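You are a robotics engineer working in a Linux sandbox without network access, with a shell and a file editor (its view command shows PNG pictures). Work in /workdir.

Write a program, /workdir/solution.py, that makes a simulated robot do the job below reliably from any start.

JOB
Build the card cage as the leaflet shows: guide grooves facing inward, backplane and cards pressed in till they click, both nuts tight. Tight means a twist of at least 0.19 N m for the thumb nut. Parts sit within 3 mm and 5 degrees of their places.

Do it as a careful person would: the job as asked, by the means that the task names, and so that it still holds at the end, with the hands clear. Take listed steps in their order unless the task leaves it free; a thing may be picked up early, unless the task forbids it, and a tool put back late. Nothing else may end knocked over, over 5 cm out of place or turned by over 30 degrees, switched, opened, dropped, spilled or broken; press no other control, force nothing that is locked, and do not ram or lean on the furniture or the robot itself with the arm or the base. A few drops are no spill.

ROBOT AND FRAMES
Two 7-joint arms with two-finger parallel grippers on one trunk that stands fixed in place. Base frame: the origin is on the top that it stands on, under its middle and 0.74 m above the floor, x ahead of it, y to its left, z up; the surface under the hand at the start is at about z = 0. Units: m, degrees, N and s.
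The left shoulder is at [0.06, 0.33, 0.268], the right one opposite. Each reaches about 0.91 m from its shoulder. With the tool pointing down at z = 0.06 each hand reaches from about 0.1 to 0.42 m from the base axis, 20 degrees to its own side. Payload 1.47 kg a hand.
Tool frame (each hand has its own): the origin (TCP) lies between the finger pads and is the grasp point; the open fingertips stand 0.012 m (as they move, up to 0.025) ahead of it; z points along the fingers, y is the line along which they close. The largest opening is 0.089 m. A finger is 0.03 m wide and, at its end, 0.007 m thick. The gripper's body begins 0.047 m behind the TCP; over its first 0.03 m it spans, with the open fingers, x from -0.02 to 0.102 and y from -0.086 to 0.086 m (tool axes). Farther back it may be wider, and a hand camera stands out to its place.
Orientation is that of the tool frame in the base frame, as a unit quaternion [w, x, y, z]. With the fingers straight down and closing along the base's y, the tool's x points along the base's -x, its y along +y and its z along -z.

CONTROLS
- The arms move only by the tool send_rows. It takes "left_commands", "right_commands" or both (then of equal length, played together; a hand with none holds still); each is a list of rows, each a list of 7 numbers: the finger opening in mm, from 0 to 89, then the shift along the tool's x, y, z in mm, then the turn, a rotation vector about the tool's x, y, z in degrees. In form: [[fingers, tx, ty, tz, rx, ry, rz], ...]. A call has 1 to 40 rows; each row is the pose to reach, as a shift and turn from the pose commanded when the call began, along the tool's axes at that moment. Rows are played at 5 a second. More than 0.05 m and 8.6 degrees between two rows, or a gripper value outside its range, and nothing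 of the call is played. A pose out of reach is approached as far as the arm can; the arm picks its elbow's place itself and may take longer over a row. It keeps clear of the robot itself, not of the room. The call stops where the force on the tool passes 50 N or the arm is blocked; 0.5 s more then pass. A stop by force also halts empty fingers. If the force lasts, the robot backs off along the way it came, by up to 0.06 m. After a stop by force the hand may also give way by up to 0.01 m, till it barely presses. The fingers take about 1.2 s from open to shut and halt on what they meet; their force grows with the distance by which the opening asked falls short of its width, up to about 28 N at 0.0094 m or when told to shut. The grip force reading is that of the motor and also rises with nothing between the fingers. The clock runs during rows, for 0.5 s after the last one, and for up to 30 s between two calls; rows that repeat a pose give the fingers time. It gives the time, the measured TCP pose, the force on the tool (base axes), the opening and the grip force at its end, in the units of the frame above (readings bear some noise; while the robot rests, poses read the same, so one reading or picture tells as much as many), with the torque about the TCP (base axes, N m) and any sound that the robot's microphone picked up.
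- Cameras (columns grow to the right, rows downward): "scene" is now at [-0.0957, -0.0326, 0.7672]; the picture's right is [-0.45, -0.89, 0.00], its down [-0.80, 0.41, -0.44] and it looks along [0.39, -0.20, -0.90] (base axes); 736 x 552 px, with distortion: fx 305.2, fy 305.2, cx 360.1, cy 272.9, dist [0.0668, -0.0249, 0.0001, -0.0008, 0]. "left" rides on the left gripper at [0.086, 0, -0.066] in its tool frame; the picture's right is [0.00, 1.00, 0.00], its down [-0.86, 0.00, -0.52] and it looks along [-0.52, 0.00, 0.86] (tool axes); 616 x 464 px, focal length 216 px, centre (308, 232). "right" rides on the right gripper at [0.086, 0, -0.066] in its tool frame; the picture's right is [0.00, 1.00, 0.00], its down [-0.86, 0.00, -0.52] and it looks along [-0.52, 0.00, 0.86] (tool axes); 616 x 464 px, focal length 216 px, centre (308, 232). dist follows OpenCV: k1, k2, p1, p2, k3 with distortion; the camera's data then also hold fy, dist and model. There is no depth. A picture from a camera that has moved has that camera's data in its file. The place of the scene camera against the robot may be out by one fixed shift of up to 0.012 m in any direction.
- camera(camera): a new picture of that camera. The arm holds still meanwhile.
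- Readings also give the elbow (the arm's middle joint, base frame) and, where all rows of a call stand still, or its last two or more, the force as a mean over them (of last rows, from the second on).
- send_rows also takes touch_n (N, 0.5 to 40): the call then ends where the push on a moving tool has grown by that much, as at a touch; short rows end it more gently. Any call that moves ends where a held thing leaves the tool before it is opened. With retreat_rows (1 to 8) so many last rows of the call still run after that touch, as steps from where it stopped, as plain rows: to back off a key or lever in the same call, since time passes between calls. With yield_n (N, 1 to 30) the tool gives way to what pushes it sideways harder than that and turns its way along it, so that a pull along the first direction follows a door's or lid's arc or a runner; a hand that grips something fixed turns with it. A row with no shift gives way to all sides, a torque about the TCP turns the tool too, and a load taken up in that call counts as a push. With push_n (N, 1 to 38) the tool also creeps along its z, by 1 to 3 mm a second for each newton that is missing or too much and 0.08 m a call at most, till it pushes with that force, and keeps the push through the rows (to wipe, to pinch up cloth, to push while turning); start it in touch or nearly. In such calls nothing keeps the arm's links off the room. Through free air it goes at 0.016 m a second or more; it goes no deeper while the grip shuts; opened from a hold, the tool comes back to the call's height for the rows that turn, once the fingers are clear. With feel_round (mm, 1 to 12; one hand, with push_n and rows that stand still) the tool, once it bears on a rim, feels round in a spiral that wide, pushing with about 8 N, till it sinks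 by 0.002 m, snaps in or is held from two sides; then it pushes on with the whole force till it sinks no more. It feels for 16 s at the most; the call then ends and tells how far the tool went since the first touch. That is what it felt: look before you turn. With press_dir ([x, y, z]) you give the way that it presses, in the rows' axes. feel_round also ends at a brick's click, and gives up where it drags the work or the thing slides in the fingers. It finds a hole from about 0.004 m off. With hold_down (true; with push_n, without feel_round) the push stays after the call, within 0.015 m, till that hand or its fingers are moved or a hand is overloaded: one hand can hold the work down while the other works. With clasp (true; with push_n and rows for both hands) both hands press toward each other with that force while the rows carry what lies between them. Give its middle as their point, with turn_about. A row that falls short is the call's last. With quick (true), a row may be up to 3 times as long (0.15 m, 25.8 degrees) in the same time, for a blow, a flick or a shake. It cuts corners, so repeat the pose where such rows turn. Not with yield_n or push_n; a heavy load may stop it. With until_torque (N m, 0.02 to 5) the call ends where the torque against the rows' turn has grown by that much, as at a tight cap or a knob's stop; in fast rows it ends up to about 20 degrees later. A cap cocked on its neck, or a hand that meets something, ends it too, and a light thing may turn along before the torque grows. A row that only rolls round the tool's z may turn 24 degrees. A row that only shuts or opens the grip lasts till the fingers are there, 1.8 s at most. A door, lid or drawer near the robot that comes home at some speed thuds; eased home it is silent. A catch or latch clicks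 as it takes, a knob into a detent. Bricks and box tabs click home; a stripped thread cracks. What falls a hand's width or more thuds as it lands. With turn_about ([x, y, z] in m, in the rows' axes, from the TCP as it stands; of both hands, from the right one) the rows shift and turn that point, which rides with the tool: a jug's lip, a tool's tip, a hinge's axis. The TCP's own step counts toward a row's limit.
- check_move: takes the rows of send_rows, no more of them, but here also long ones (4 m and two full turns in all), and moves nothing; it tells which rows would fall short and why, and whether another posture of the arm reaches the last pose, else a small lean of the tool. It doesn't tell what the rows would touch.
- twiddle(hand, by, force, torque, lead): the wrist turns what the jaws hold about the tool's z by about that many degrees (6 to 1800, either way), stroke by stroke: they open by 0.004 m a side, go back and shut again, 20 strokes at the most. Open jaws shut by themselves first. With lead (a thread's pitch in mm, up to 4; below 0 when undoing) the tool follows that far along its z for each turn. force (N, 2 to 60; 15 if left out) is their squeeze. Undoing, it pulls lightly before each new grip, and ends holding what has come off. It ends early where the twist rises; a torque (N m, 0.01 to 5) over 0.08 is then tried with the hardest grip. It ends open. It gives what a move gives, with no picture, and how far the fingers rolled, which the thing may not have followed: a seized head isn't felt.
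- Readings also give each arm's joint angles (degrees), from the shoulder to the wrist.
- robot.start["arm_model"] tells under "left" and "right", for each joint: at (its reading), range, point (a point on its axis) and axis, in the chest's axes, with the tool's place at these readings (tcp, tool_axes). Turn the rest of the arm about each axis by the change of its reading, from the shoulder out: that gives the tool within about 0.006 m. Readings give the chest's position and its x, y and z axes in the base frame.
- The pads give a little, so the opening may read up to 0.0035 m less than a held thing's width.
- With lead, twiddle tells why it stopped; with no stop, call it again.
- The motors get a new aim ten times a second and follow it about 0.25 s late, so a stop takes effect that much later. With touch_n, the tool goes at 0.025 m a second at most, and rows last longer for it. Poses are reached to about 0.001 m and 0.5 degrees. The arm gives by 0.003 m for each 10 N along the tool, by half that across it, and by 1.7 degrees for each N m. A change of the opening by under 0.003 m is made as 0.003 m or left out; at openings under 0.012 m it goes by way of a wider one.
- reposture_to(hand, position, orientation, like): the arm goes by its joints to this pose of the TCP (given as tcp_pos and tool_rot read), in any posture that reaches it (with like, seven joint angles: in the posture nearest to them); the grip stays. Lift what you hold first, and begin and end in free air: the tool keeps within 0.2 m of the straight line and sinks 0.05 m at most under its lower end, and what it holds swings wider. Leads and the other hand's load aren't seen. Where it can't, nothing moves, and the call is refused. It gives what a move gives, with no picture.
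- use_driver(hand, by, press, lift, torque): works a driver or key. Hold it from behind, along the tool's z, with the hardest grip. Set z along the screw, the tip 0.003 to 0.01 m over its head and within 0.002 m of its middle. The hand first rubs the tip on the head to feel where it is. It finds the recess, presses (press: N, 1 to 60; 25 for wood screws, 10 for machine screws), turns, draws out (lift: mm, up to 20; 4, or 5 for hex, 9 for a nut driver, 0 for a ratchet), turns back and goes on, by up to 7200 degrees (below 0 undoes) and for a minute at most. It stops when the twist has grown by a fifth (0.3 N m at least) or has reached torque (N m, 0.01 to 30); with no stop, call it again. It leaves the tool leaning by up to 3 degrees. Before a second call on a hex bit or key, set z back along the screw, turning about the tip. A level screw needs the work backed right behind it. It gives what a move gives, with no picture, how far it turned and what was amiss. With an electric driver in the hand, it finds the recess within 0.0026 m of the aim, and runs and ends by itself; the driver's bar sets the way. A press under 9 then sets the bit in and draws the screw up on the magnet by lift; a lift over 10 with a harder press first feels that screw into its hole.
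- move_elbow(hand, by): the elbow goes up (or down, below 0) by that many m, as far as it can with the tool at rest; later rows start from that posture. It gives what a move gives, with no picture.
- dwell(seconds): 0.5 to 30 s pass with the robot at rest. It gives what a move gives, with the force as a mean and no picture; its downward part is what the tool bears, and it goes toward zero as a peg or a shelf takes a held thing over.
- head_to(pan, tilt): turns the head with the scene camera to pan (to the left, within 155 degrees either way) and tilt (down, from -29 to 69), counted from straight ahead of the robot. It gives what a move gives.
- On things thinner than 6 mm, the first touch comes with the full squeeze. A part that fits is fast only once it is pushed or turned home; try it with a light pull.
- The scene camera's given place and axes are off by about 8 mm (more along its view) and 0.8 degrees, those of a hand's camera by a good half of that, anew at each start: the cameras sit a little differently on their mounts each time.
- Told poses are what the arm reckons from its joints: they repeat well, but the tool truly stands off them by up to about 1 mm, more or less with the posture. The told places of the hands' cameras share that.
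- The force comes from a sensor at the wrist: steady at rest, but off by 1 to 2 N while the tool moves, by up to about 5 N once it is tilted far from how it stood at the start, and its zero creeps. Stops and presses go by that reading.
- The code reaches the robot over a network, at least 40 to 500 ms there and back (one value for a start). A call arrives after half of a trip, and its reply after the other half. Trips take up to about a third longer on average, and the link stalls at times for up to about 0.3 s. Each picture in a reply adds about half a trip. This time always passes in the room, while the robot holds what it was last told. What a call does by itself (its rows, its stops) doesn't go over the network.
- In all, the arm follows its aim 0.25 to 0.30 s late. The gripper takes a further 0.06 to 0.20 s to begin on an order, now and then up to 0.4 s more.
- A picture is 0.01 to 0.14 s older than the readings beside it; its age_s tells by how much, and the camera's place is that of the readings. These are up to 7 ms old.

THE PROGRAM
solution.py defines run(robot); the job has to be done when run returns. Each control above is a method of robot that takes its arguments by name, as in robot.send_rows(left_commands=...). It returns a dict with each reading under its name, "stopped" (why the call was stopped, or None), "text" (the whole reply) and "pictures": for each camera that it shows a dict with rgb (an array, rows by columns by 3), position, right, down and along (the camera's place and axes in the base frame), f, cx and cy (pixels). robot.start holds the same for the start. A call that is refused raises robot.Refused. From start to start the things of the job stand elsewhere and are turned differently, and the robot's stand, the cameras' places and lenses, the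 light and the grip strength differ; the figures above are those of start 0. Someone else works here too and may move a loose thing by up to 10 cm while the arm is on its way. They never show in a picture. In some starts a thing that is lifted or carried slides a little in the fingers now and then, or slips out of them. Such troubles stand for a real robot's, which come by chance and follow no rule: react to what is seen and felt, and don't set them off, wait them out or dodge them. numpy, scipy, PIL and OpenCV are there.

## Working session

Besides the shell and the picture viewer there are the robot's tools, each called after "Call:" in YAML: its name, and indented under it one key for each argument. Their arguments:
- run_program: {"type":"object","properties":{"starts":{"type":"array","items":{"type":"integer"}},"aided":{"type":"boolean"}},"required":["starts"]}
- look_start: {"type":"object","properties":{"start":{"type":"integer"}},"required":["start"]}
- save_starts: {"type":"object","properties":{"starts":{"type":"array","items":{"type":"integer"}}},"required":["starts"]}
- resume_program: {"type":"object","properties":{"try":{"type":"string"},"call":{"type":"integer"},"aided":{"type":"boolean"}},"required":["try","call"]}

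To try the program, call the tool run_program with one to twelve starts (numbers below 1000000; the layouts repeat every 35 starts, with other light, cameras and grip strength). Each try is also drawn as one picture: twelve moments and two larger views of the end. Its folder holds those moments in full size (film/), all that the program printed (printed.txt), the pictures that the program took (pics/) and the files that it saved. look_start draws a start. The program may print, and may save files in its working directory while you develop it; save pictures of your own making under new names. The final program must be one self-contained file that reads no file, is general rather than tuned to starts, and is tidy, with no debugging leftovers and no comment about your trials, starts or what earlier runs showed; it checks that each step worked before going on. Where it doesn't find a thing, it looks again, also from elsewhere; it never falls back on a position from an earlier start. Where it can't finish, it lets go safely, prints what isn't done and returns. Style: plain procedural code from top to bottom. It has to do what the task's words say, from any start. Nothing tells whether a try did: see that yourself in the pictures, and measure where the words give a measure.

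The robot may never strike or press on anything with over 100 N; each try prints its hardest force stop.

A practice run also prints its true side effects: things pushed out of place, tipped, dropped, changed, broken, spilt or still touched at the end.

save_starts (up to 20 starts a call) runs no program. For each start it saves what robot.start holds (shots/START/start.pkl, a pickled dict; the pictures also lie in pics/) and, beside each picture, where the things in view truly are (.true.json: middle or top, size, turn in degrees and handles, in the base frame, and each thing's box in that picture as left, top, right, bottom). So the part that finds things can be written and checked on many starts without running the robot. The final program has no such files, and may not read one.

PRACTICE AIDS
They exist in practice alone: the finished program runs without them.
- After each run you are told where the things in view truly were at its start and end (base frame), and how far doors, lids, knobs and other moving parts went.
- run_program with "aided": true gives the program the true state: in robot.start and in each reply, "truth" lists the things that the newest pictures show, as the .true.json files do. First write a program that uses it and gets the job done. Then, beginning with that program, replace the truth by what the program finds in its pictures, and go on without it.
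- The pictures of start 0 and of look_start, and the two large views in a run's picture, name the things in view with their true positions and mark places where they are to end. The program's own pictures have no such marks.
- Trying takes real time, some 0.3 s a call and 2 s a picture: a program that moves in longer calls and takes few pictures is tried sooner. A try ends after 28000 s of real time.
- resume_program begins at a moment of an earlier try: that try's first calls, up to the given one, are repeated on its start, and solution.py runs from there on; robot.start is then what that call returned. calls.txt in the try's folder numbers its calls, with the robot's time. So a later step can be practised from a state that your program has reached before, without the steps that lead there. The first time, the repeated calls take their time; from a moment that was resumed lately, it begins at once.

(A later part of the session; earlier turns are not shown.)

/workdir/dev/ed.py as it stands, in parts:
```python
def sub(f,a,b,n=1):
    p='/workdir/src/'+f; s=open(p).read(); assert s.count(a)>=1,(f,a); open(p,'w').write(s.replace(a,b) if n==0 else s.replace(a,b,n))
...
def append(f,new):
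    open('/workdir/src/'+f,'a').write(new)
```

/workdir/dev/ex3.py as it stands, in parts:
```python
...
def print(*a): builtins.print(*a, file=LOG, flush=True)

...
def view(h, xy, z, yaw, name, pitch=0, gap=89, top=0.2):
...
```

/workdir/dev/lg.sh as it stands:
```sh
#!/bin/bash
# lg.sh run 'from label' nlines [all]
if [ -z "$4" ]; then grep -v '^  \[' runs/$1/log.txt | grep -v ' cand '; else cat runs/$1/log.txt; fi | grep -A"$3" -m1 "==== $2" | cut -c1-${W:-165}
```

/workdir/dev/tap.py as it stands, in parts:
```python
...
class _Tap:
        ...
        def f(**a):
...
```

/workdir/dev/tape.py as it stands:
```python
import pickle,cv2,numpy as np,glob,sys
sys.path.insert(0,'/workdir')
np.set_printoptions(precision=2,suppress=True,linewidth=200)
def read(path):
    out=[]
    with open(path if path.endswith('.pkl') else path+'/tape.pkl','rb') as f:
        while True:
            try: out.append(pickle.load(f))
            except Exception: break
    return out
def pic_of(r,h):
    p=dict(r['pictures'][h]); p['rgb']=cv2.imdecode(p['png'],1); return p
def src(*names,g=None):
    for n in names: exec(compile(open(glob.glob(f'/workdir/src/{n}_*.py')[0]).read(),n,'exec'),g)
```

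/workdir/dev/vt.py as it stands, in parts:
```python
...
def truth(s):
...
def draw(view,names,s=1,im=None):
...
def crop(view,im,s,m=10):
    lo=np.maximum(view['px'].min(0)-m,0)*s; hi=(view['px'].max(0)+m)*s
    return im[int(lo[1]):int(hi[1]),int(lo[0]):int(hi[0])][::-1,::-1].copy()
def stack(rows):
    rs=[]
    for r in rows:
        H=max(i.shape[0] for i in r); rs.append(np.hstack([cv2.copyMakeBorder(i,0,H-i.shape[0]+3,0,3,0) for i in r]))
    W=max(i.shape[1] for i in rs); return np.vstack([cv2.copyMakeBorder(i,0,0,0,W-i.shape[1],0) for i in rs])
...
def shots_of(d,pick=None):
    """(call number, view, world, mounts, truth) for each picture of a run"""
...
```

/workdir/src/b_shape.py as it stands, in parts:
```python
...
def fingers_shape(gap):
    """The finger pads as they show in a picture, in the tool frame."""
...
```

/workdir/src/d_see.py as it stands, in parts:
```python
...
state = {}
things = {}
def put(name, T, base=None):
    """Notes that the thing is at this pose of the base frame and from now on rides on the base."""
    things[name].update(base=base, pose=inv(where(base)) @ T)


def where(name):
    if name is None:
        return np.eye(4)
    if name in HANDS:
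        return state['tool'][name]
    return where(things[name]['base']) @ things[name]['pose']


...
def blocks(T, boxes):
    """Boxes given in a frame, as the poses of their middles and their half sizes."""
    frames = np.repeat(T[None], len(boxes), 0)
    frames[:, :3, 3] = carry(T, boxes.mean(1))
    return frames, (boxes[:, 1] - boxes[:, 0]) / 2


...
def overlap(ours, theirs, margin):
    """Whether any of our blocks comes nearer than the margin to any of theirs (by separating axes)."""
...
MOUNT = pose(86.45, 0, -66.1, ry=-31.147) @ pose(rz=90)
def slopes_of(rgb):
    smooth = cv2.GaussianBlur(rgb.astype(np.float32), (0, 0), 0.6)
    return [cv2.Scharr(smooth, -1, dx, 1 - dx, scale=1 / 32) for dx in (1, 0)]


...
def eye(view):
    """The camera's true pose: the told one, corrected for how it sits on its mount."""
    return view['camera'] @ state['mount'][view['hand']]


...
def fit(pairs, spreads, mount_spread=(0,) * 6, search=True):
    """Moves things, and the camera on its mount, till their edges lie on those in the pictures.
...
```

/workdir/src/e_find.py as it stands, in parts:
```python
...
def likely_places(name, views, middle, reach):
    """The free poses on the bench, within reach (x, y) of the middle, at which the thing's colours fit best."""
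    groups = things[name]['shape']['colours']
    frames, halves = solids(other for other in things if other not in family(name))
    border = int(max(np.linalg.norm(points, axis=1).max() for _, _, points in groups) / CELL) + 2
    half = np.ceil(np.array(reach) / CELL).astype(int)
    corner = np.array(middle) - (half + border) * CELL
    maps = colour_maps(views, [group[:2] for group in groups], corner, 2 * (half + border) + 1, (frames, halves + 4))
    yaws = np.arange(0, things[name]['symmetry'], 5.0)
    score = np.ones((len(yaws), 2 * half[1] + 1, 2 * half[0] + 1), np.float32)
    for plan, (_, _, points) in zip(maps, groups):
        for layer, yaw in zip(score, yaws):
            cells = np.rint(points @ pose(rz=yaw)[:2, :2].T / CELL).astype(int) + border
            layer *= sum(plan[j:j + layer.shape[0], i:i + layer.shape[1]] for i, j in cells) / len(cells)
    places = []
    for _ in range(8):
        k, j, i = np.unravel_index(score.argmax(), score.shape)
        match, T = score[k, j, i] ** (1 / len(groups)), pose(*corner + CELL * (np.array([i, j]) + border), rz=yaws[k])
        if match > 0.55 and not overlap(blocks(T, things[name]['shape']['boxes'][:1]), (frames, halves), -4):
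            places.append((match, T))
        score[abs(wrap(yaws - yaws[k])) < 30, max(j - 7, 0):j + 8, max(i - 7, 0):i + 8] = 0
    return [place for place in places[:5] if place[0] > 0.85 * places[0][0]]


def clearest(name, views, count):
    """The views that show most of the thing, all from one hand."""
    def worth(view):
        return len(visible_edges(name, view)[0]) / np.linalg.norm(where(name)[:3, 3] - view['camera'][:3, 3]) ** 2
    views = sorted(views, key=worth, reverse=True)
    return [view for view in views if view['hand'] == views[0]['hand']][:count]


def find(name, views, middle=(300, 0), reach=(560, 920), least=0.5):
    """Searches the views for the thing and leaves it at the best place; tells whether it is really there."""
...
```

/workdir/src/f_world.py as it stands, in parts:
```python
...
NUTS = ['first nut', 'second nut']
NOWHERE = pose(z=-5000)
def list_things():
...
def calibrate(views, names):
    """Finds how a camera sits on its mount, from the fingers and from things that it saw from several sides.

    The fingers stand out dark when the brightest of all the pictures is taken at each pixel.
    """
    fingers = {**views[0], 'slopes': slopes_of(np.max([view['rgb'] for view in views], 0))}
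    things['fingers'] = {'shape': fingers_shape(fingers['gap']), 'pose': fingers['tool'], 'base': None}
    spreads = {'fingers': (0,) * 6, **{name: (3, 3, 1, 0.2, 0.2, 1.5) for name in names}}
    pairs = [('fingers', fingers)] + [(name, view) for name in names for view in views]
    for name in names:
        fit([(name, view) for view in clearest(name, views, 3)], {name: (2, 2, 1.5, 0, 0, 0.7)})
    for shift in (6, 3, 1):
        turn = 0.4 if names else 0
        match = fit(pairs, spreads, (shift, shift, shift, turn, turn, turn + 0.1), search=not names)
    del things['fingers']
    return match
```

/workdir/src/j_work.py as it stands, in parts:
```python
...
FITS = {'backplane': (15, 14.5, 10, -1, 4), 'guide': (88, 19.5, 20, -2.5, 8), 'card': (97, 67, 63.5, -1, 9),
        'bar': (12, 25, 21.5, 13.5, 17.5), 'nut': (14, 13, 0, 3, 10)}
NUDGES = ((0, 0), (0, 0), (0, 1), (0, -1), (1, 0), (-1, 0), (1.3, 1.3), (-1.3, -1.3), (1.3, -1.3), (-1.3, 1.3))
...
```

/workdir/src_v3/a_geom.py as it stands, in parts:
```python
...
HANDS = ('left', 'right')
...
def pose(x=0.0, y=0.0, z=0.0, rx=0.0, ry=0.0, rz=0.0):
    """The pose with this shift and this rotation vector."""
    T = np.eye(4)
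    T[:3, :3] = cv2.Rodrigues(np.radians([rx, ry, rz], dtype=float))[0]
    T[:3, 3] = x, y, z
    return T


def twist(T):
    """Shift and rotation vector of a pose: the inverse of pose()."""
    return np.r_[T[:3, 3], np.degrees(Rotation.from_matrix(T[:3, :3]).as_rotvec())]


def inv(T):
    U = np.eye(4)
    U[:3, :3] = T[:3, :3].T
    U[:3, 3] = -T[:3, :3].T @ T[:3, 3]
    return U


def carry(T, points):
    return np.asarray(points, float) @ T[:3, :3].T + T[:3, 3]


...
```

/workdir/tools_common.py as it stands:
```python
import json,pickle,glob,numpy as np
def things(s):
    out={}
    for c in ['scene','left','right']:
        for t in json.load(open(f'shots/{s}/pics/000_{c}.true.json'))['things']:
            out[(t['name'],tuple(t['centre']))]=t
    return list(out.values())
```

View /workdir/runs/023_start55/film.png

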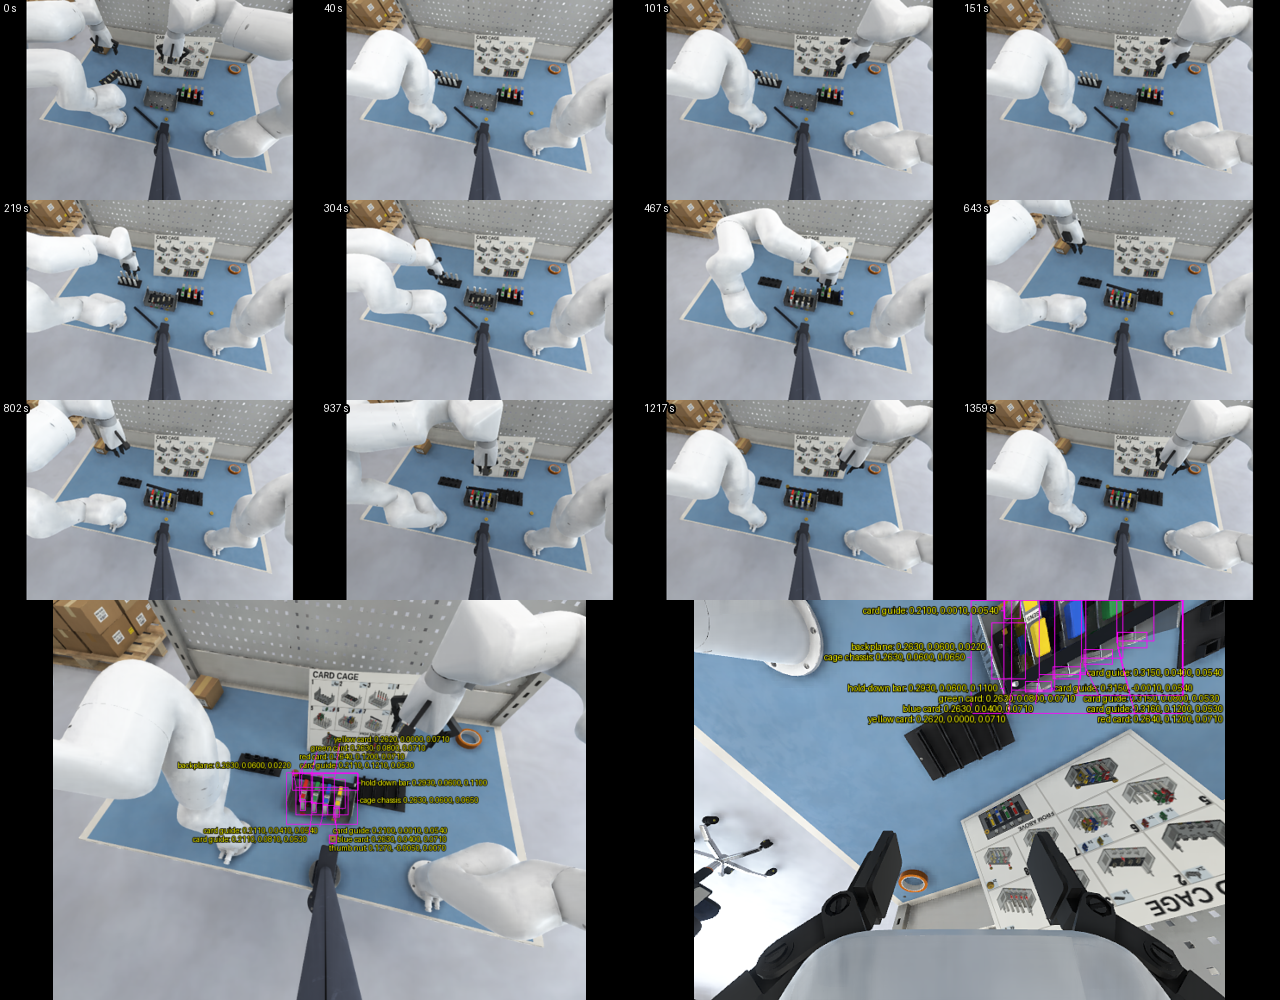

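```bash
cd /workdir && grep -h 'survey: missing' runs/02[23]_start*/log.txt | sed 's/array//g' | cut -c1-150; W=150 dev/lg.sh 023_start55 'blue card' 62
```

```text
survey: missing [] mounts [([  2.65,   4.01, -10.55,  -0.13,  -0.24,   0.52]), ([ -1.19,   1.73, -11.12,  -0.04,   0.02,  -0.03])]
survey: missing ['cage'] mounts [([-2.42,  1.87, -0.94, -0.29,  0.58,  0.63]), ([-5.23, -3.4 , -4.96,  0.04, -0.01, -0.23])]
survey: missing [] mounts [([ 6.97, -0.75, -0.59,  0.26,  0.09,  0.6 ]), ([-1.17,  3.67, -2.64,  0.05,  0.21, -0.31])]
survey: missing [] mounts [([-1.6 ,  0.46,  1.9 , -0.25, -0.04, -0.03]), ([ 2.8 , -1.97,  4.29,  0.1 , -0.48, -0.26])]
survey: missing [] mounts [([ 0.34,  5.81, 11.85, -0.05,  0.16,  0.17]), ([ 1.58,  4.79,  0.25, -0.14, -0.37,  0.04])]
survey: missing [] mounts [([ 1.6 ,  0.3 ,  3.46, -0.06, -0.42, -0.06]), ([ 0.25,  1.35, -2.29,  0.12,  0.03,  0.07])]
survey: missing [] mounts [([ 1.98,  3.03, -3.39,  0.15,  0.08, -0.08]), ([-0.95,  0.8 ,  2.2 , -0.29, -0.05,  0.6 ])]
survey: missing [] mounts [([ 0.49,  3.86, -2.07,  0.57, -0.31,  0.62]), ([ 0.32,  2.52, -6.99,  0.4 ,  0.26,  0.11])]
survey: missing [] mounts [([-1.06, -0.46,  0.68,  0.02,  0.28,  0.06]), ([ 1.53,  3.23,  2.56, -0.16,  0.41,  0.54])]
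survey: missing [] mounts [([ 0.64, -1.44, 16.32, -0.43,  0.05, -0.4 ]), ([ 2.27, -0.02, -4.74, -0.09, -0.08, -0.13])]
survey: missing [] mounts [([-0.71, -2.18, -2.66,  0.03,  0.06, -0.12]), ([-3.47,  0.68,  2.56,  0.06,  0.13, -0.31])]
survey: missing [] mounts [([-1.93, -0.56, -2.26, -0.02,  0.16, -0.07]), ([ 1.47, -1.79,  1.11,  0.03,  0.21, -0.54])]
survey: missing [] mounts [([ 5.86,  0.59, -6.43,  0.17, -0.09,  0.24]), ([ 0.26,  0.28, -4.19,  0.22, -0.33,  0.25])]
survey: missing ['cage'] mounts [([ 2.69,  1.41,  1.87, -0.17, -0.06, -0.38]), ([ -4.53,  -0.07, -13.26,   0.05,   0.04,   0.2 ])]
survey: missing [] mounts [([ -1.82,   0.14, -10.85,   0.34,   0.22,  -0.07]), ([-0.32,  1.73, -6.19, -0.2 ,  0.47, -0.07])]
survey: missing ['cage'] mounts [([ 5.01,  1.17, -3.93,  0.2 ,  0.02,  0.02]), ([ 0.38,  0.72,  9.77, -0.18, -0.07, -0.6 ])]
survey: missing [] mounts [([ -0.68,   1.96, -10.9 ,   0.04,  -0.12,  -0.02]), ([ 0.91, -2.04, -3.99, -0.45,  0.2 ,  0.2 ])]
survey: missing [] mounts [([ 3.96, -2.15, -3.83,  0.14, -0.04, -0.19]), ([-0.68, -5.09,  1.01,  0.18,  0.04, -0.38])]
survey: missing [] mounts [([-6.96, -1.52, -5.8 ,  0.39, -0.11,  0.06]), ([-2.69, -0.5 , -9.63, -0.03,  0.38, -0.01])]
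survey: missing ['second nut'] mounts [([ 1.55,  0.96, -3.24, -0.02,  0.39, -0.12]), ([-0.2 ,  1.17, -2.38,  0.01, -0.09, -0.05])]
survey: missing [] mounts [([-4.68, -0.97,  0.84, -0.36,  0.15, -0.02]), ([ 1.23, -2.12, -3.31, -0.22,  0.21, -0.58])]
survey: missing [] mounts [([-3.1 , -1.97, -3.7 ,  0.46, -0.08,  0.47]), ([-3.29, -0.41,  9.59,  0.16, -0.21, -0.21])]
survey: missing [] mounts [([ 3.1 ,  3.29,  7.  , -0.34, -0.12, -0.11]), ([-3.58,  0.1 , -4.24,  0.56,  0.03,  0.04])]
survey: missing ['bar'] mounts [([ 1.23,  3.57, -3.63,  0.33,  0.04, -0.45]), ([ 3.14, -3.24, -4.83, -0.22,  0.  , -0.15])]
==== blue card at call 280
PLAN blue card right 9 [  0.     0.   108.5  127.28 127.28  -0.  ] (307.9, 21.7) (421.6, 61.3) 
   refit rack 0.78 [-1.95 -0.75  0.75 -0.   -0.   -0.88] 
   rider blue card 0.57 [-0.06 -0.1   0.08 -0.11  0.06  0.05] TRUE-EST [ 1.7  0.6 -0.6] yaw 0.7 tilt 0
   refit cage 0.64 [-2.17 -0.39  1.43  0.   -0.   -0.96] TRUE-EST [ 2.   0.9 -1.2] yaw 0.5 tilt 0
   SLID blue card 0.3 38 [ 0.01 -3.1  -0.  ] TRUE-EST [1.6 3.8 2.6] yaw -0.4 tilt 2
   load TRUE-EST [1.6 3.8 2.6] yaw -0.4 tilt 2
   refit cage 0.62 [ 0.08 -0.06 -0.97 -0.    0.    0.08] TRUE-EST [ 2.   0.9 -0.2] yaw 0.4 tilt 0
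   SLID blue card 0.35 28 [-0.   -2.74 -0.01] TRUE-EST [2.2 4.5 2.1] yaw 0.3 tilt 1
   load TRUE-EST [2.2 4.5 2.1] yaw 0.3 tilt 1
   let in blue card (0.0, 0.0) [-0.13 -0.01 -0.59 -0.01  0.24  0.16]
   press 10 [-0.64  0.37 -0.79 -0.01  0.25  0.28]
   press 18 [-0.82  0.47 -0.89 -0.01  0.13  0.28]
   press 24 [-1.44  0.23 -1.79 -0.12  0.24  0.28]
   refit cage 0.59 [ 0.2   0.43  0.12 -0.   -0.    0.05] TRUE-EST [ 1.8  0.5 -0.4] yaw 0.3 tilt 0
   rider blue card 0.73 [ 0.01 -0.39  0.49  0.19 -0.05 -0.03] TRUE-EST [ 1.8  1.5 -0.4] yaw 0.4 tilt 0
==== yellow card at call 306
PLAN yellow card right 3 [  0.     0.   108.5  127.28 127.28  -0.  ] (350.8, 35.5) (388.0, 58.8) 
   refit rack 0.71 [ 0.18 -0.5  -0.9   0.    0.   -0.01] 
   rider yellow card 0.5 [-0.04 -0.07  0.02 -0.09  0.06  0.24] TRUE-EST [ 1.5 -0.1  0.4] yaw 0.6 tilt 0
   refit cage 0.59 [ 0.34  1.8   0.75  0.    0.   -0.16] TRUE-EST [ 1.4 -1.3 -1.1] yaw 0.5 tilt 0
   SLID yellow card 0.29 12 [-0.16 -2.53 -1.65] TRUE-EST [0.9 3.5 2.7] yaw 0.3 tilt 1
   load TRUE-EST [0.9 3.5 2.7] yaw 0.3 tilt 1
   refit cage 0.62 [-0.02  0.57  0.09 -0.   -0.   -0.  ] TRUE-EST [ 1.5 -1.9 -1.2] yaw 0.5 tilt 0
   SLID yellow card 0.2 6 [ 0.14 -1.41 -0.01] TRUE-EST [1.4 1.6 1.4] yaw -0.3 tilt 2
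   load TRUE-EST [1.4 1.6 1.4] yaw -0.3 tilt 2
   let in yellow card (0.0, 0.0) [ 0.21 -0.48 -0.79 -0.1   0.02  0.17]
   press 10 [-0.29 -0.4  -0.89 -0.1   0.02  0.29]
   press 18 [-0.76 -0.75 -1.09 -0.33 -0.09  0.4 ]
   press 24 [-0.58 -0.72 -2.19 -0.21  0.02  0.4 ]
   refit cage 0.48 [-0.07 -0.08 -1.59  0.   -0.   -0.08] TRUE-EST [ 1.5 -1.8  0.4] yaw 0.6 tilt 0
   rider yellow card 0.62 [-0.17  0.03  0.58  0.24 -0.05 -0.23] TRUE-EST [ 1.7 -1.1 -1.3] yaw 0.7 tilt 0
==== bar at call 327
PLAN bar right 22 [  -0.     40.     28.45 -127.28  127.28    0.  ] (474.9, 83.9) (455.8, 59.0) 
   refit bar 0.87 [-2.54 -2.43  1.52 -0.01  0.14 -0.79] TRUE-EST [1.5 1.  0.2] yaw 0.6 tilt 0
   refit bar 0.96 [-0.23  1.14 -0.34  0.    0.    0.02] TRUE-EST [ 1.7 -0.1  0.6] yaw 0.5 tilt 0
   refit cage 0.62 [ 0.56  0.27 -0.08 -0.    0.    0.11] TRUE-EST [ 0.9 -2.1 -1.1] yaw 0.4 tilt 0
   load TRUE-EST [ 2.9 -3.1  0.6] yaw -0.3 tilt 0
   refit cage 0.62 [ 0.12  0.45 -0.1   0.   -0.   -0.03] TRUE-EST [ 0.8 -2.6 -1. ] yaw 0.4 tilt 0
   load TRUE-EST [ 3.  -3.8  0.1] yaw -0.3 tilt 0
   push on bar [ 0.18  0.35 21.32 -0.33  0.16 -0.19]
   push on bar [-0.05 -0.26 18.71 -0.32 -0.17 -0.19]
   let in bar (0.0, 0.0) [-0.3  -0.28 16.79 -0.57 -0.09 -0.35]
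   refit cage 0.54 [-0.21 -0.21 -0.27 -0.   -0.    0.06] TRUE-EST [ 1.  -2.4 -0.8] yaw 0.4 tilt 0
   rider bar 0.09 [-0.46 -0.09 -0.09 -0.07 -0.04 -0.25] TRUE-EST [-0.1  0.2 12.3] yaw -0.4 tilt 6
TROUBLE bar the bar is not seen in its seat
   refit cage 0.48 [-2.55  0.09  0.11  0.   -0.   -0.11] TRUE-EST [ 3.5 -2.5 -0.9] yaw 0.5 tilt 0
   refit cage 0.51 [-0.83 -2.12  0.17  0.   -0.   -0.14] TRUE-EST [ 1.8 -0.3 -0.9] yaw 0.5 tilt 0
   refit cage 0.52 [ 0.81  2.1  -0.01 -0.    0.    0.12] TRUE-EST [ 1.  -2.4 -0.9] yaw 0.4 tilt 0
   locate bar cage 0.33 [-0.31 -1.18  0.81  1.05  0.26 -0.67] TRUE-EST [-0.4  1.7 11.2] yaw 0.1 tilt 6
   locate bar cage 0.31 [ 0.08 -2.45  0.27  3.43  0.1  -0.34] TRUE-EST [-0.7  3.7 11.6] yaw -0.3 tilt 6
   locate bar cage 0.41 [-2.63  2.06 14.78 -6.31  3.55 -1.94] TRUE-EST [ 1.9 -2.2 -2.8] yaw 1.3 tilt 6
TROUBLE bar not found: bar
LOST bar [    0.     0. -5000.     0.     0.     0.]
   refit cage 0.5 [-1.4  -2.45 -0.57 -0.    0.   -0.16] TRUE-EST [ 2.4  0.1 -0.4] yaw 0.5 tilt 0
   refit cage 0.52 [ 2.16 -1.87  0.03  0.   -0.    0.08] TRUE-EST [ 0.2  2.  -0.4] yaw 0.5 tilt 0
   refit cage 0.55 [ 0.77  2.71  0.42 -0.    0.    0.08] TRUE-EST [-0.5 -0.8 -0.8] yaw 0.4 tilt 0
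   locate bar cage 0.36 [-0.1  -0.32  0.86  1.53  0.12 -0.6 ] TRUE-EST [-2.2 -0.6 11.4] yaw -0.0 tilt 6
   locate bar cage 0.36 [-0.12 -1.81  3.61  1.97 -0.17 -0.68] TRUE-EST [-2.1  0.9  8.6] yaw 0.1 tilt 6
   locate bar cage 0.43 [-2.08 -1.09 16.27 -6.56  1.97 -1.73] TRUE-EST [-0.2 -0.5 -4.1] yaw 1.1 tilt 6
TROUBLE bar not found: bar
LOST bar [    0.     0. -5000.     0.     0.     0.]
   refit cage 0.49 [-2.64 -0.47 -0.36  0.   -0.   -0.1 ] TRUE-EST [ 2.1 -0.3 -0.4] yaw 0.5 tilt 0
```

```bash
cd /workdir && cat > /tmp/b2.py <<'E'
import sys; sys.path.insert(0,'/workdir/dev')
from vt import *
np.set_printoptions(precision=2,suppress=True,linewidth=200)
d='runs/'+sys.argv[1]
S=shots_of(d,lambda k,r:k<40)
V={h:[s['view'] for s in S if s['view']['hand']==h][:6] for h in HANDS}
list_things(); state.update(mount={h:np.eye(4) for h in HANDS},tool={h:pose(z=9000) for h in HANDS})
ims=[]
def show(h):
    v=V[h][0]; f={**v,'rgb':np.max([w['rgb'] for w in V[h]],0)}; f['slopes']=slopes_of(f['rgb'])
    things['fingers']={'shape':fingers_shape(f['gap']),'pose':f['tool'],'base':None}
    im=draw(f,['fingers'],3); im=crop(f,im,3,14); del things['fingers']; return im
for h in HANDS:
    print(h,calibrate(V[h],[]),twist(state['mount'][h]),V[h][0]['f'],V[h][0]['gap'])
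ims.append([show('right')])
both=V['left']+V['right']
found=[n for n in ('rack','holder','cage','backplane') if find(n,both,least=0.3)]
for h in HANDS:
    print(h,calibrate(V[h],found),twist(state['mount'][h]),[twist(where(n))[[0,1,2,5]] for n in found])
ims.append([show('right')]); ims.append([show('left')])
print({k:twist(T)[[0,1,5]] for k,T in truth(int(d.split('start')[1])%35).items() if k!='nuts'})
cv2.imwrite('/tmp/o.png',stack(ims))
E
python3 /tmp/b2.py 023_start55
```

```text
left 0.95 [ 2.58  1.69  1.73  0.   -0.   -0.36] 216.1 88.8
right 0.9428571428571428 [ -3.71   1.69 -10.49  -0.    -0.    -0.24] 216.1 88.8
left 0.7848759964570416 [ 2.69  1.41  1.87 -0.17 -0.06 -0.38] [array([ 344.01, -152.06,    1.08,  -90.04]), array([374.86, 344.27,  -1.98,  90.01]), array([261.72,  58.64,   2.02, -90.66]), array([384.59, 515.99,  -3.4 , 148.03])]
right 0.6568371782012705 [ -4.53  -0.07 -13.26   0.05   0.04   0.2 ] [array([ 345.45, -151.98,    0.08,  -90.84]), array([382.81, 342.42,   1.26,  89.07]), array([266.41,  59.07,   3.45, -91.54]), array([395.28, 515.4 ,  -0.17, 147.59])]
{'cage': array([263.,  60., -91.]), 'bar': array([112., 143., 150.]), 'board': array([385., 515., 148.]), 'rack': array([ 345., -150.,  -90.]), 'holder': array([375., 345.,  90.])}
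```

View /tmp/o.png

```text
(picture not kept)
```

```bash
cd /workdir && cat > /tmp/b3.py <<'E'
import sys; sys.path.insert(0,'/workdir/dev')
from vt import *
np.set_printoptions(precision=2,suppress=True,linewidth=200,floatmode='fixed',sign=' ')
import copy
def cal(views,names,rep,shifts,pre):
    fingers = {**views[0], 'slopes': slopes_of(np.max([view['rgb'] for view in views], 0))}
    things['fingers'] = {'shape': fingers_shape(fingers['gap']), 'pose': fingers['tool'], 'base': None}
    spreads = {'fingers': (0,) * 6, **{name: (3, 3, 1, 0.2, 0.2, 1.5) for name in names}}
    pairs = [('fingers', fingers)]*rep + [(name, view) for name in names for view in views]
    for name in names:
        fit([(name, view) for view in clearest(name, views, 3)], {name: pre})
    for shift in shifts:
        match = fit(pairs, spreads, (shift, shift, shift, .4, .4, .5), search=False)
    M=state['mount'][views[0]['hand']].copy()
    fm=fit(pairs[:1],{'fingers':(0,)*6},search=False)
    del things['fingers']
    return match,fm,M
for d in sys.argv[1:]:
    S=shots_of(d,lambda k,r:k<30)
    V={h:[s['view'] for s in S if s['view']['hand']==h][:6] for h in HANDS}
    list_things(); state.update(mount={h:np.eye(4) for h in HANDS},tool={h:pose(z=9000) for h in HANDS})
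    for h in HANDS: calibrate(V[h],[])
    both=V['left']+V['right']
    found=[n for n in ('rack','holder','cage','backplane') if find(n,both,least=0.3)]
    P={n:things[n]['pose'].copy() for n in found}; M0=dict(state['mount'])
    tip=carry(inv(MOUNT),(0,0,12))
    for h in HANDS:
        out=[]
        for rep,shifts,pre in ((1,(6,3,1),(2,2,1.5,0,0,.7)),(6,(1,1,1),(2,2,1.5,0,0,.7))):
            for n in found: things[n]['pose']=P[n].copy()
            state['mount']=dict(M0)
            m,fm,M=cal(V[h],found,rep,shifts,pre)
            out.append(f'{m:.2f} {fm:.2f} d={carry(inv(M),tip)-carry(inv(M0[h]),tip)} r={twist(M)[3:]}')
        print(d[-2:],h[0],' | '.join(out),flush=True)
E
(python3 /tmp/b3.py runs/022_start* > /tmp/o1.txt &  python3 /tmp/b3.py runs/023_start* > /tmp/o2.txt; wait); cat /tmp/o1.txt /tmp/o2.txt
```

```text
39 l 0.84 0.94 d=[-0.07 -0.08 -0.08] r=[-0.14 -0.20  0.47] | 0.85 0.94 d=[-0.08 -0.06 -0.05] r=[-0.15 -0.21  0.49]
39 r 0.79 0.94 d=[ 0.03  0.06  0.06] r=[-0.04  0.02 -0.02] | 0.80 0.95 d=[ 0.01  0.01  0.01] r=[-0.03  0.00 -0.01]
40 l 0.74 0.96 d=[ 0.02  0.00 -0.04] r=[-0.31  0.57  0.70] | 0.75 0.95 d=[ 0.07  0.01  0.01] r=[-0.31  0.63  0.61]
40 r 0.75 0.94 d=[ 0.05 -0.01  0.01] r=[ 0.04  0.01 -0.26] | 0.77 0.95 d=[ 0.01  0.01  0.01] r=[ 0.04 -0.02 -0.22]
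42 l 0.80 0.95 d=[-0.00  0.07  0.12] r=[ 0.25  0.19  0.49] | 0.81 0.95 d=[ 0.01  0.06  0.09] r=[ 0.26  0.20  0.48]
42 r 0.77 0.95 d=[ 0.02 -0.04 -0.03] r=[ 0.04  0.21 -0.31] | 0.78 0.94 d=[ 0.07 -0.00 -0.00] r=[ 0.04  0.27 -0.39]
44 l 0.77 0.96 d=[ 0.01 -0.10 -0.09] r=[-0.28  0.01 -0.08] | 0.78 0.96 d=[ 0.00 -0.08 -0.06] r=[-0.28 -0.00 -0.07]
44 r 0.77 0.96 d=[-0.09  0.06 -0.01] r=[ 0.10 -0.48 -0.26] | 0.78 0.96 d=[-0.13  0.02 -0.02] r=[ 0.11 -0.54 -0.18]
45 l 0.78 0.95 d=[ 0.02 -0.04 -0.04] r=[-0.06  0.11  0.20] | 0.79 0.95 d=[ 0.03 -0.02 -0.02] r=[-0.06  0.12  0.19]
45 r 0.75 0.96 d=[-0.09  0.04  0.03] r=[-0.14 -0.37  0.04] | 0.76 0.96 d=[-0.10 -0.01 -0.02] r=[-0.13 -0.38  0.05]
46 l 0.75 0.96 d=[-0.07  0.01  0.00] r=[-0.03 -0.40 -0.09] | 0.76 0.96 d=[-0.11  0.00 -0.01] r=[-0.03 -0.43 -0.04]
46 r 0.73 0.96 d=[ 0.00  0.13  0.13] r=[ 0.12  0.05  0.05] | 0.74 0.95 d=[ 0.01  0.05  0.05] r=[ 0.14  0.06  0.04]
47 l 0.81 0.94 d=[ 0.04  0.05  0.04] r=[ 0.17  0.12 -0.13] | 0.83 0.94 d=[ 0.04  0.05  0.04] r=[ 0.17  0.13 -0.13]
47 r 0.74 0.96 d=[-0.09 -0.08 -0.13] r=[-0.29 -0.06  0.60] | 0.75 0.96 d=[-0.06 -0.07 -0.07] r=[-0.30 -0.02  0.56]
48 l 0.73 0.96 d=[-0.12  0.25  0.18] r=[ 0.60 -0.27  0.59] | 0.74 0.96 d=[-0.14  0.25  0.10] r=[ 0.61 -0.30  0.63]
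48 r 0.76 0.94 d=[ 0.01  0.03  0.02] r=[ 0.40  0.26  0.11] | 0.77 0.94 d=[ 0.06  0.09  0.06] r=[ 0.39  0.31  0.03]
49 l 0.62 0.95 d=[ 0.04  0.01  0.01] r=[ 0.04  0.23  0.12] | 0.65 0.95 d=[ 0.06  0.01  0.01] r=[ 0.03  0.26  0.08]
49 r 0.62 0.95 d=[-0.01 -0.00 -0.11] r=[-0.16  0.40  0.56] | 0.65 0.96 d=[ 0.10 -0.04 -0.01] r=[-0.17  0.53  0.37]
51 l 0.83 0.95 d=[ 0.01 -0.11 -0.07] r=[-0.41 -0.05 -0.31] | 0.85 0.95 d=[-0.01 -0.12 -0.07] r=[-0.40 -0.07 -0.28]
51 r 0.83 0.95 d=[-0.05 -0.08 -0.10] r=[-0.09 -0.08 -0.13] | 0.83 0.94 d=[-0.01 -0.04 -0.04] r=[-0.10 -0.04 -0.18]
52 l 0.80 0.95 d=[ 0.02 -0.05 -0.05] r=[ 0.03  0.04 -0.12] | 0.81 0.95 d=[ 0.02 -0.01 -0.01] r=[ 0.02  0.04 -0.11]
52 r 0.63 0.95 d=[ 0.04  0.09  0.10] r=[ 0.06  0.13 -0.32] | 0.64 0.95 d=[ 0.05  0.03  0.02] r=[ 0.07  0.15 -0.34]
53 l 0.81 0.96 d=[ 0.03 -0.02 -0.02] r=[-0.02  0.13 -0.05] | 0.82 0.96 d=[ 0.03 -0.01 -0.01] r=[-0.02  0.13 -0.05]
53 r 0.71 0.96 d=[ 0.10  0.10  0.08] r=[ 0.04  0.24 -0.56] | 0.73 0.96 d=[ 0.10  0.05  0.03] r=[ 0.05  0.25 -0.58]
54 l 0.80 0.95 d=[-0.03  0.06  0.05] r=[ 0.21 -0.10  0.25] | 0.82 0.95 d=[-0.04  0.05  0.03] r=[ 0.21 -0.12  0.28]
54 r 0.82 0.94 d=[-0.16 -0.05 -0.09] r=[ 0.22 -0.33  0.25] | 0.83 0.93 d=[-0.09  0.02  0.01] r=[ 0.20 -0.28  0.18]
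55 l 0.81 0.95 d=[-0.00  0.00  0.01] r=[-0.16 -0.05 -0.40] | 0.82 0.95 d=[ 0.01 -0.03 -0.02] r=[-0.15 -0.04 -0.41]
55 r 0.51 0.94 d=[ 0.18  0.32  0.31] r=[ 0.45  0.24 -0.44] | 0.53 0.94 d=[ 0.11  0.17  0.11] r=[ 0.50  0.23 -0.44]
56 l 0.78 0.95 d=[ 0.08  0.15  0.19] r=[ 0.38  0.24 -0.12] | 0.79 0.96 d=[ 0.07  0.12  0.10] r=[ 0.39  0.23 -0.11]
56 r 0.78 0.94 d=[ 0.08 -0.12 -0.11] r=[-0.20  0.44 -0.05] | 0.79 0.94 d=[ 0.11 -0.07 -0.05] r=[-0.22  0.49 -0.12]
57 l 0.84 0.95 d=[ 0.02 -0.05 -0.05] r=[ 0.17  0.04  0.01] | 0.84 0.95 d=[ 0.01  0.02  0.01] r=[ 0.15  0.04  0.01]
57 r 0.72 0.95 d=[ 0.02 -0.01 -0.00] r=[-0.18 -0.07 -0.59] | 0.73 0.95 d=[ 0.01 -0.04 -0.02] r=[-0.18 -0.08 -0.57]
58 l 0.81 0.94 d=[-0.02  0.07  0.08] r=[ 0.05 -0.10  0.02] | 0.82 0.94 d=[-0.02  0.03  0.03] r=[ 0.06 -0.10  0.02]
58 r 0.78 0.95 d=[-0.02 -0.10 -0.09] r=[-0.45  0.20  0.20] | 0.79 0.95 d=[ 0.04 -0.11 -0.08] r=[-0.45  0.26  0.12]
59 l 0.81 0.95 d=[ 0.03  0.01  0.03] r=[ 0.18  0.02 -0.27] | 0.82 0.95 d=[ 0.02  0.04  0.03] r=[ 0.18  0.01 -0.25]
59 r 0.73 0.95 d=[ 0.02  0.06  0.05] r=[ 0.18  0.05 -0.39] | 0.74 0.95 d=[ 0.03  0.06  0.04] r=[ 0.18  0.05 -0.40]
60 l 0.82 0.95 d=[-0.03  0.17  0.19] r=[ 0.38 -0.08  0.03] | 0.83 0.95 d=[-0.02  0.12  0.11] r=[ 0.39 -0.07  0.01]
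60 r 0.80 0.94 d=[ 0.10 -0.05 -0.05] r=[-0.03  0.39 -0.02] | 0.80 0.94 d=[ 0.09 -0.02 -0.03] r=[-0.04  0.38 -0.02]
61 l 0.86 0.94 d=[ 0.08  0.04  0.05] r=[-0.00  0.31 -0.02] | 0.87 0.95 d=[ 0.08  0.01  0.02] r=[ 0.00  0.32 -0.03]
61 r 0.82 0.95 d=[-0.03 -0.02 -0.03] r=[ 0.01 -0.09 -0.05] | 0.82 0.94 d=[-0.02 -0.01 -0.01] r=[ 0.00 -0.09 -0.06]
62 l 0.79 0.96 d=[ 0.02 -0.11 -0.14] r=[-0.36  0.13  0.01] | 0.80 0.96 d=[ 0.04 -0.10 -0.09] r=[-0.36  0.15 -0.01]
62 r 0.73 0.96 d=[ 0.13 -0.03 -0.06] r=[-0.24  0.25 -0.62] | 0.74 0.95 d=[ 0.12 -0.03 -0.04] r=[-0.24  0.25 -0.64]
63 l 0.82 0.94 d=[-0.03  0.11  0.14] r=[ 0.46 -0.08  0.44] | 0.83 0.94 d=[-0.06  0.14  0.10] r=[ 0.46 -0.12  0.49]
63 r 0.73 0.95 d=[-0.04  0.08  0.09] r=[ 0.15 -0.21 -0.21] | 0.75 0.95 d=[-0.06  0.05  0.05] r=[ 0.16 -0.23 -0.18]
65 l 0.65 0.96 d=[-0.05 -0.07 -0.05] r=[-0.30 -0.19 -0.02] | 0.68 0.96 d=[-0.05 -0.08 -0.06] r=[-0.29 -0.20 -0.01]
65 r 0.77 0.94 d=[-0.01 -0.03 -0.03] r=[ 0.56  0.03  0.04] | 0.78 0.94 d=[-0.00  0.10  0.06] r=[ 0.53  0.02  0.05]
66 l 0.80 0.94 d=[ 0.03  0.11  0.08] r=[ 0.36  0.02 -0.43] | 0.82 0.94 d=[ 0.03  0.10  0.07] r=[ 0.36  0.02 -0.43]
66 r 0.78 0.96 d=[ 0.02 -0.17 -0.18] r=[-0.21  0.01 -0.16] | 0.79 0.96 d=[ 0.01 -0.09 -0.08] r=[-0.24 -0.00 -0.15]
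```

```bash
cd /workdir && cat > /tmp/b4.py <<'E'
exec(open('/tmp/b3.py').read().split('for d in sys.argv')[0])
d=sys.argv[1]; h=sys.argv[2]
S=shots_of(d,lambda k,r:k<30)
V={h:[s['view'] for s in S if s['view']['hand']==h][:6] for h in HANDS}
list_things(); state.update(mount={h:np.eye(4) for h in HANDS},tool={h:pose(z=9000) for h in HANDS})
for x in HANDS: calibrate(V[x],[])
both=V['left']+V['right']
found=[n for n in ('rack','holder','cage','backplane') if find(n,both,least=0.3)]
P={n:things[n]['pose'].copy() for n in found}; M0=dict(state['mount'])
tip=carry(inv(MOUNT),(0,0,12))
print({k:twist(T)[[0,1,5]] for k,T in truth(int(d.split('start')[1])%35).items() if k!='nuts'})
for k in range(4):
    m,fm,M=cal(V[h],found,6,(1,1,1),(2,2,1.5,0,0,.7)); print(f'{m:.2f} {fm:.2f}',twist(M),[twist(where(n))[[0,1,2,5]] for n in found])
ims=[draw(v,found,1) for v in V[h]]
cv2.imwrite('/tmp/o.png',stack([ims[:2],ims[2:4],ims[4:]]))
E
python3 /tmp/b4.py runs/023_start55 right
```

```text
{'cage': array([263.00,  60.00, -91.00]), 'bar': array([ 112.00,  143.00,  150.00]), 'board': array([ 385.00,  515.00,  148.00]), 'rack': array([ 345.00, -150.00,  -90.00]), 'holder': array([ 375.00,  345.00,   90.00])}
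0.53 0.94 [ -4.43   2.61 -10.86   0.50   0.23  -0.44] [array([ 345.28, -151.39,    0.20,  -90.28]), array([376.76, 340.10,  -0.32,  89.64]), array([260.54,  61.70,  -4.31, -92.24]), array([386.48, 511.25,  -0.84, 149.54])]
0.66 0.94 [ -4.35   2.72 -10.96   0.58   0.21  -0.41] [array([ 345.41, -151.35,   -0.43,  -90.26]), array([377.16, 341.68,  -1.59,  89.86]), array([264.21,  58.63,   2.26, -90.92]), array([387.13, 510.01,  -0.73, 148.71])]
0.65 0.94 [ -4.36   2.73 -10.97   0.59   0.21  -0.41] [array([ 345.42, -151.29,   -0.45,  -90.24]), array([377.14, 342.00,  -1.79,  89.87]), array([264.11,  58.71,   2.39, -90.92]), array([387.20, 510.47,  -1.04, 148.55])]
0.65 0.94 [ -4.36   2.73 -10.97   0.59   0.21  -0.41] [array([ 345.42, -151.27,   -0.47,  -90.24]), array([377.15, 342.11,  -1.84,  89.88]), array([264.10,  58.74,   2.34, -90.92]), array([387.30, 510.87,  -1.31, 148.51])]
```

```bash
cd /workdir && cp -r src src_v4 && python3 - <<'E'
import sys; sys.path.insert(0,'dev')
from ed import *
sub('src/f_world.py',"""    pairs = [('fingers', fingers)] + [(name, view) for name in names for view in views]
    for name in names:
        fit([(name, view) for view in clearest(name, views, 3)], {name: (2, 2, 1.5, 0, 0, 0.7)})
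    for shift in (6, 3, 1):
        turn = 0.4 if names else 0
        match = fit(pairs, spreads, (shift, shift, shift, turn, turn, turn + 0.1), search=not names)
    del things['fingers']
    return match
""","""    pairs = [('fingers', fingers)] * (6 if names else 1) + [(name, view) for name in names for view in views]
    for shift, turn in [(1, 0.4)] * 4 if names else [(6, 0), (3, 0), (1, 0)]:
        for name in names:
            fit([(name, view) for view in clearest(name, views, 3)], {name: (2, 2, 1.5, 0, 0, 0.7)})
        fit(pairs, spreads, (shift, shift, shift, turn, turn, turn + 0.1), search=not names)
    del things['fingers']
""")
sub('src/e_find.py',"""        if match > 0.55 and not overlap(blocks(T, things[name]['shape']['boxes'][:1]), (frames, halves), -4):""",
"""        core = things[name]['shape']['boxes'][:1] + [(7, 7, 0), (-7, -7, 0)]
        if match > 0.55 and not overlap(blocks(T, core), (frames, halves), -1):""")
sub('src/j_work.py',"'nut': (14, 13, 0, 3, 10)}","'nut': (14, 13, 16, 3, 10)}")
E
cat > /tmp/b5.py <<'E'
exec(open('/tmp/b3.py').read().split('for d in sys.argv')[0])
for d in sys.argv[1:]:
    S=shots_of(d,lambda k,r:k<30)
    V={h:[s['view'] for s in S if s['view']['hand']==h][:6] for h in HANDS}
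    list_things(); state.update(mount={h:np.eye(4) for h in HANDS},tool={h:pose(z=9000) for h in HANDS})
    for h in HANDS: calibrate(V[h],[])
    both=V['left']+V['right']; t=time.time()
    found=[n for n in ('rack','holder','cage','backplane') if find(n,both,least=0.3)]
    for h in HANDS: calibrate(V[h],found)
    for n in found: put(n,NOWHERE)
    miss=[n for n in ('rack', 'holder', 'cage', 'backplane', 'leaflet', 'bar', *NUTS) if not find(n,both)]
    print(d[-2:],[twist(state['mount'][h])[3:] for h in HANDS],miss,f'{time.time()-t:.0f}s',flush=True)
E
(python3 /tmp/b5.py runs/022_start* > /tmp/o1.txt &  python3 /tmp/b5.py runs/023_start* > /tmp/o2.txt; wait); cat /tmp/o1.txt /tmp/o2.txt | sed 's/array//g'
```

```text
39 [([-0.14, -0.20,  0.47]), ([-0.04,  0.02, -0.03])] [] 24s
40 [([-0.31,  0.57,  0.70]), ([ 0.05, -0.03, -0.22])] ['cage'] 21s
42 [([ 0.25,  0.19,  0.49]), ([ 0.05,  0.22, -0.31])] [] 21s
44 [([-0.28,  0.01, -0.08]), ([ 0.09, -0.48, -0.26])] [] 21s
45 [([-0.06,  0.11,  0.20]), ([-0.14, -0.37,  0.04])] [] 20s
46 [([-0.03, -0.40, -0.09]), ([ 0.12,  0.03,  0.07])] [] 20s
47 [([ 0.17,  0.12, -0.13]), ([-0.28, -0.05,  0.59])] [] 22s
48 [([ 0.60, -0.27,  0.59]), ([ 0.40,  0.26,  0.11])] [] 18s
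49 [([ 0.04,  0.23,  0.12]), ([-0.16,  0.42,  0.54])] ['cage'] 20s
51 [([-0.41, -0.05, -0.31]), ([-0.09, -0.08, -0.13])] [] 20s
52 [([ 0.03,  0.04, -0.12]), ([ 0.06,  0.13, -0.31])] [] 20s
53 [([-0.02,  0.13, -0.05]), ([ 0.04,  0.25, -0.57])] [] 20s
54 [([ 0.21, -0.10,  0.25]), ([ 0.22, -0.34,  0.25])] [] 22s
55 [([-0.16, -0.05, -0.40]), ([ 0.08, -0.04,  0.26])] ['cage'] 21s
56 [([ 0.38,  0.24, -0.12]), ([-0.20,  0.44, -0.05])] [] 22s
57 [([ 0.17,  0.04,  0.01]), ([-0.18, -0.06, -0.60])] ['cage'] 22s
58 [([ 0.05, -0.10,  0.02]), ([-0.45,  0.20,  0.21])] [] 19s
59 [([ 0.18,  0.02, -0.27]), ([ 0.19,  0.06, -0.40])] [] 21s
60 [([ 0.38, -0.08,  0.03]), ([-0.03,  0.39, -0.02])] [] 23s
61 [([-0.00,  0.31, -0.02]), ([ 0.01, -0.09, -0.05])] ['second nut'] 21s
62 [([-0.36,  0.13,  0.01]), ([-0.23,  0.23, -0.61])] [] 19s
63 [([ 0.46, -0.08,  0.44]), ([ 0.16, -0.21, -0.21])] [] 21s
65 [([-0.30, -0.19, -0.02]), ([ 0.51,  0.02,  0.06])] [] 23s
66 [([ 0.36,  0.02, -0.43]), ([-0.21,  0.00, -0.16])] ['bar'] 17sTraceback (most recent call last):
  File "<stdin>", line 3, in <module>
  File "/workdir/dev/ed.py", line 2, in sub
    p='/workdir/src/'+f; s=open(p).read(); assert s.count(a)>=1,(f,a); open(p,'w').write(s.replace(a,b) if n==0 else s.replace(a,b,n))
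                           ~~~~^^^
FileNotFoundError: [Errno 2] No such file or directory: '/workdir/src/src/f_world.py'
```

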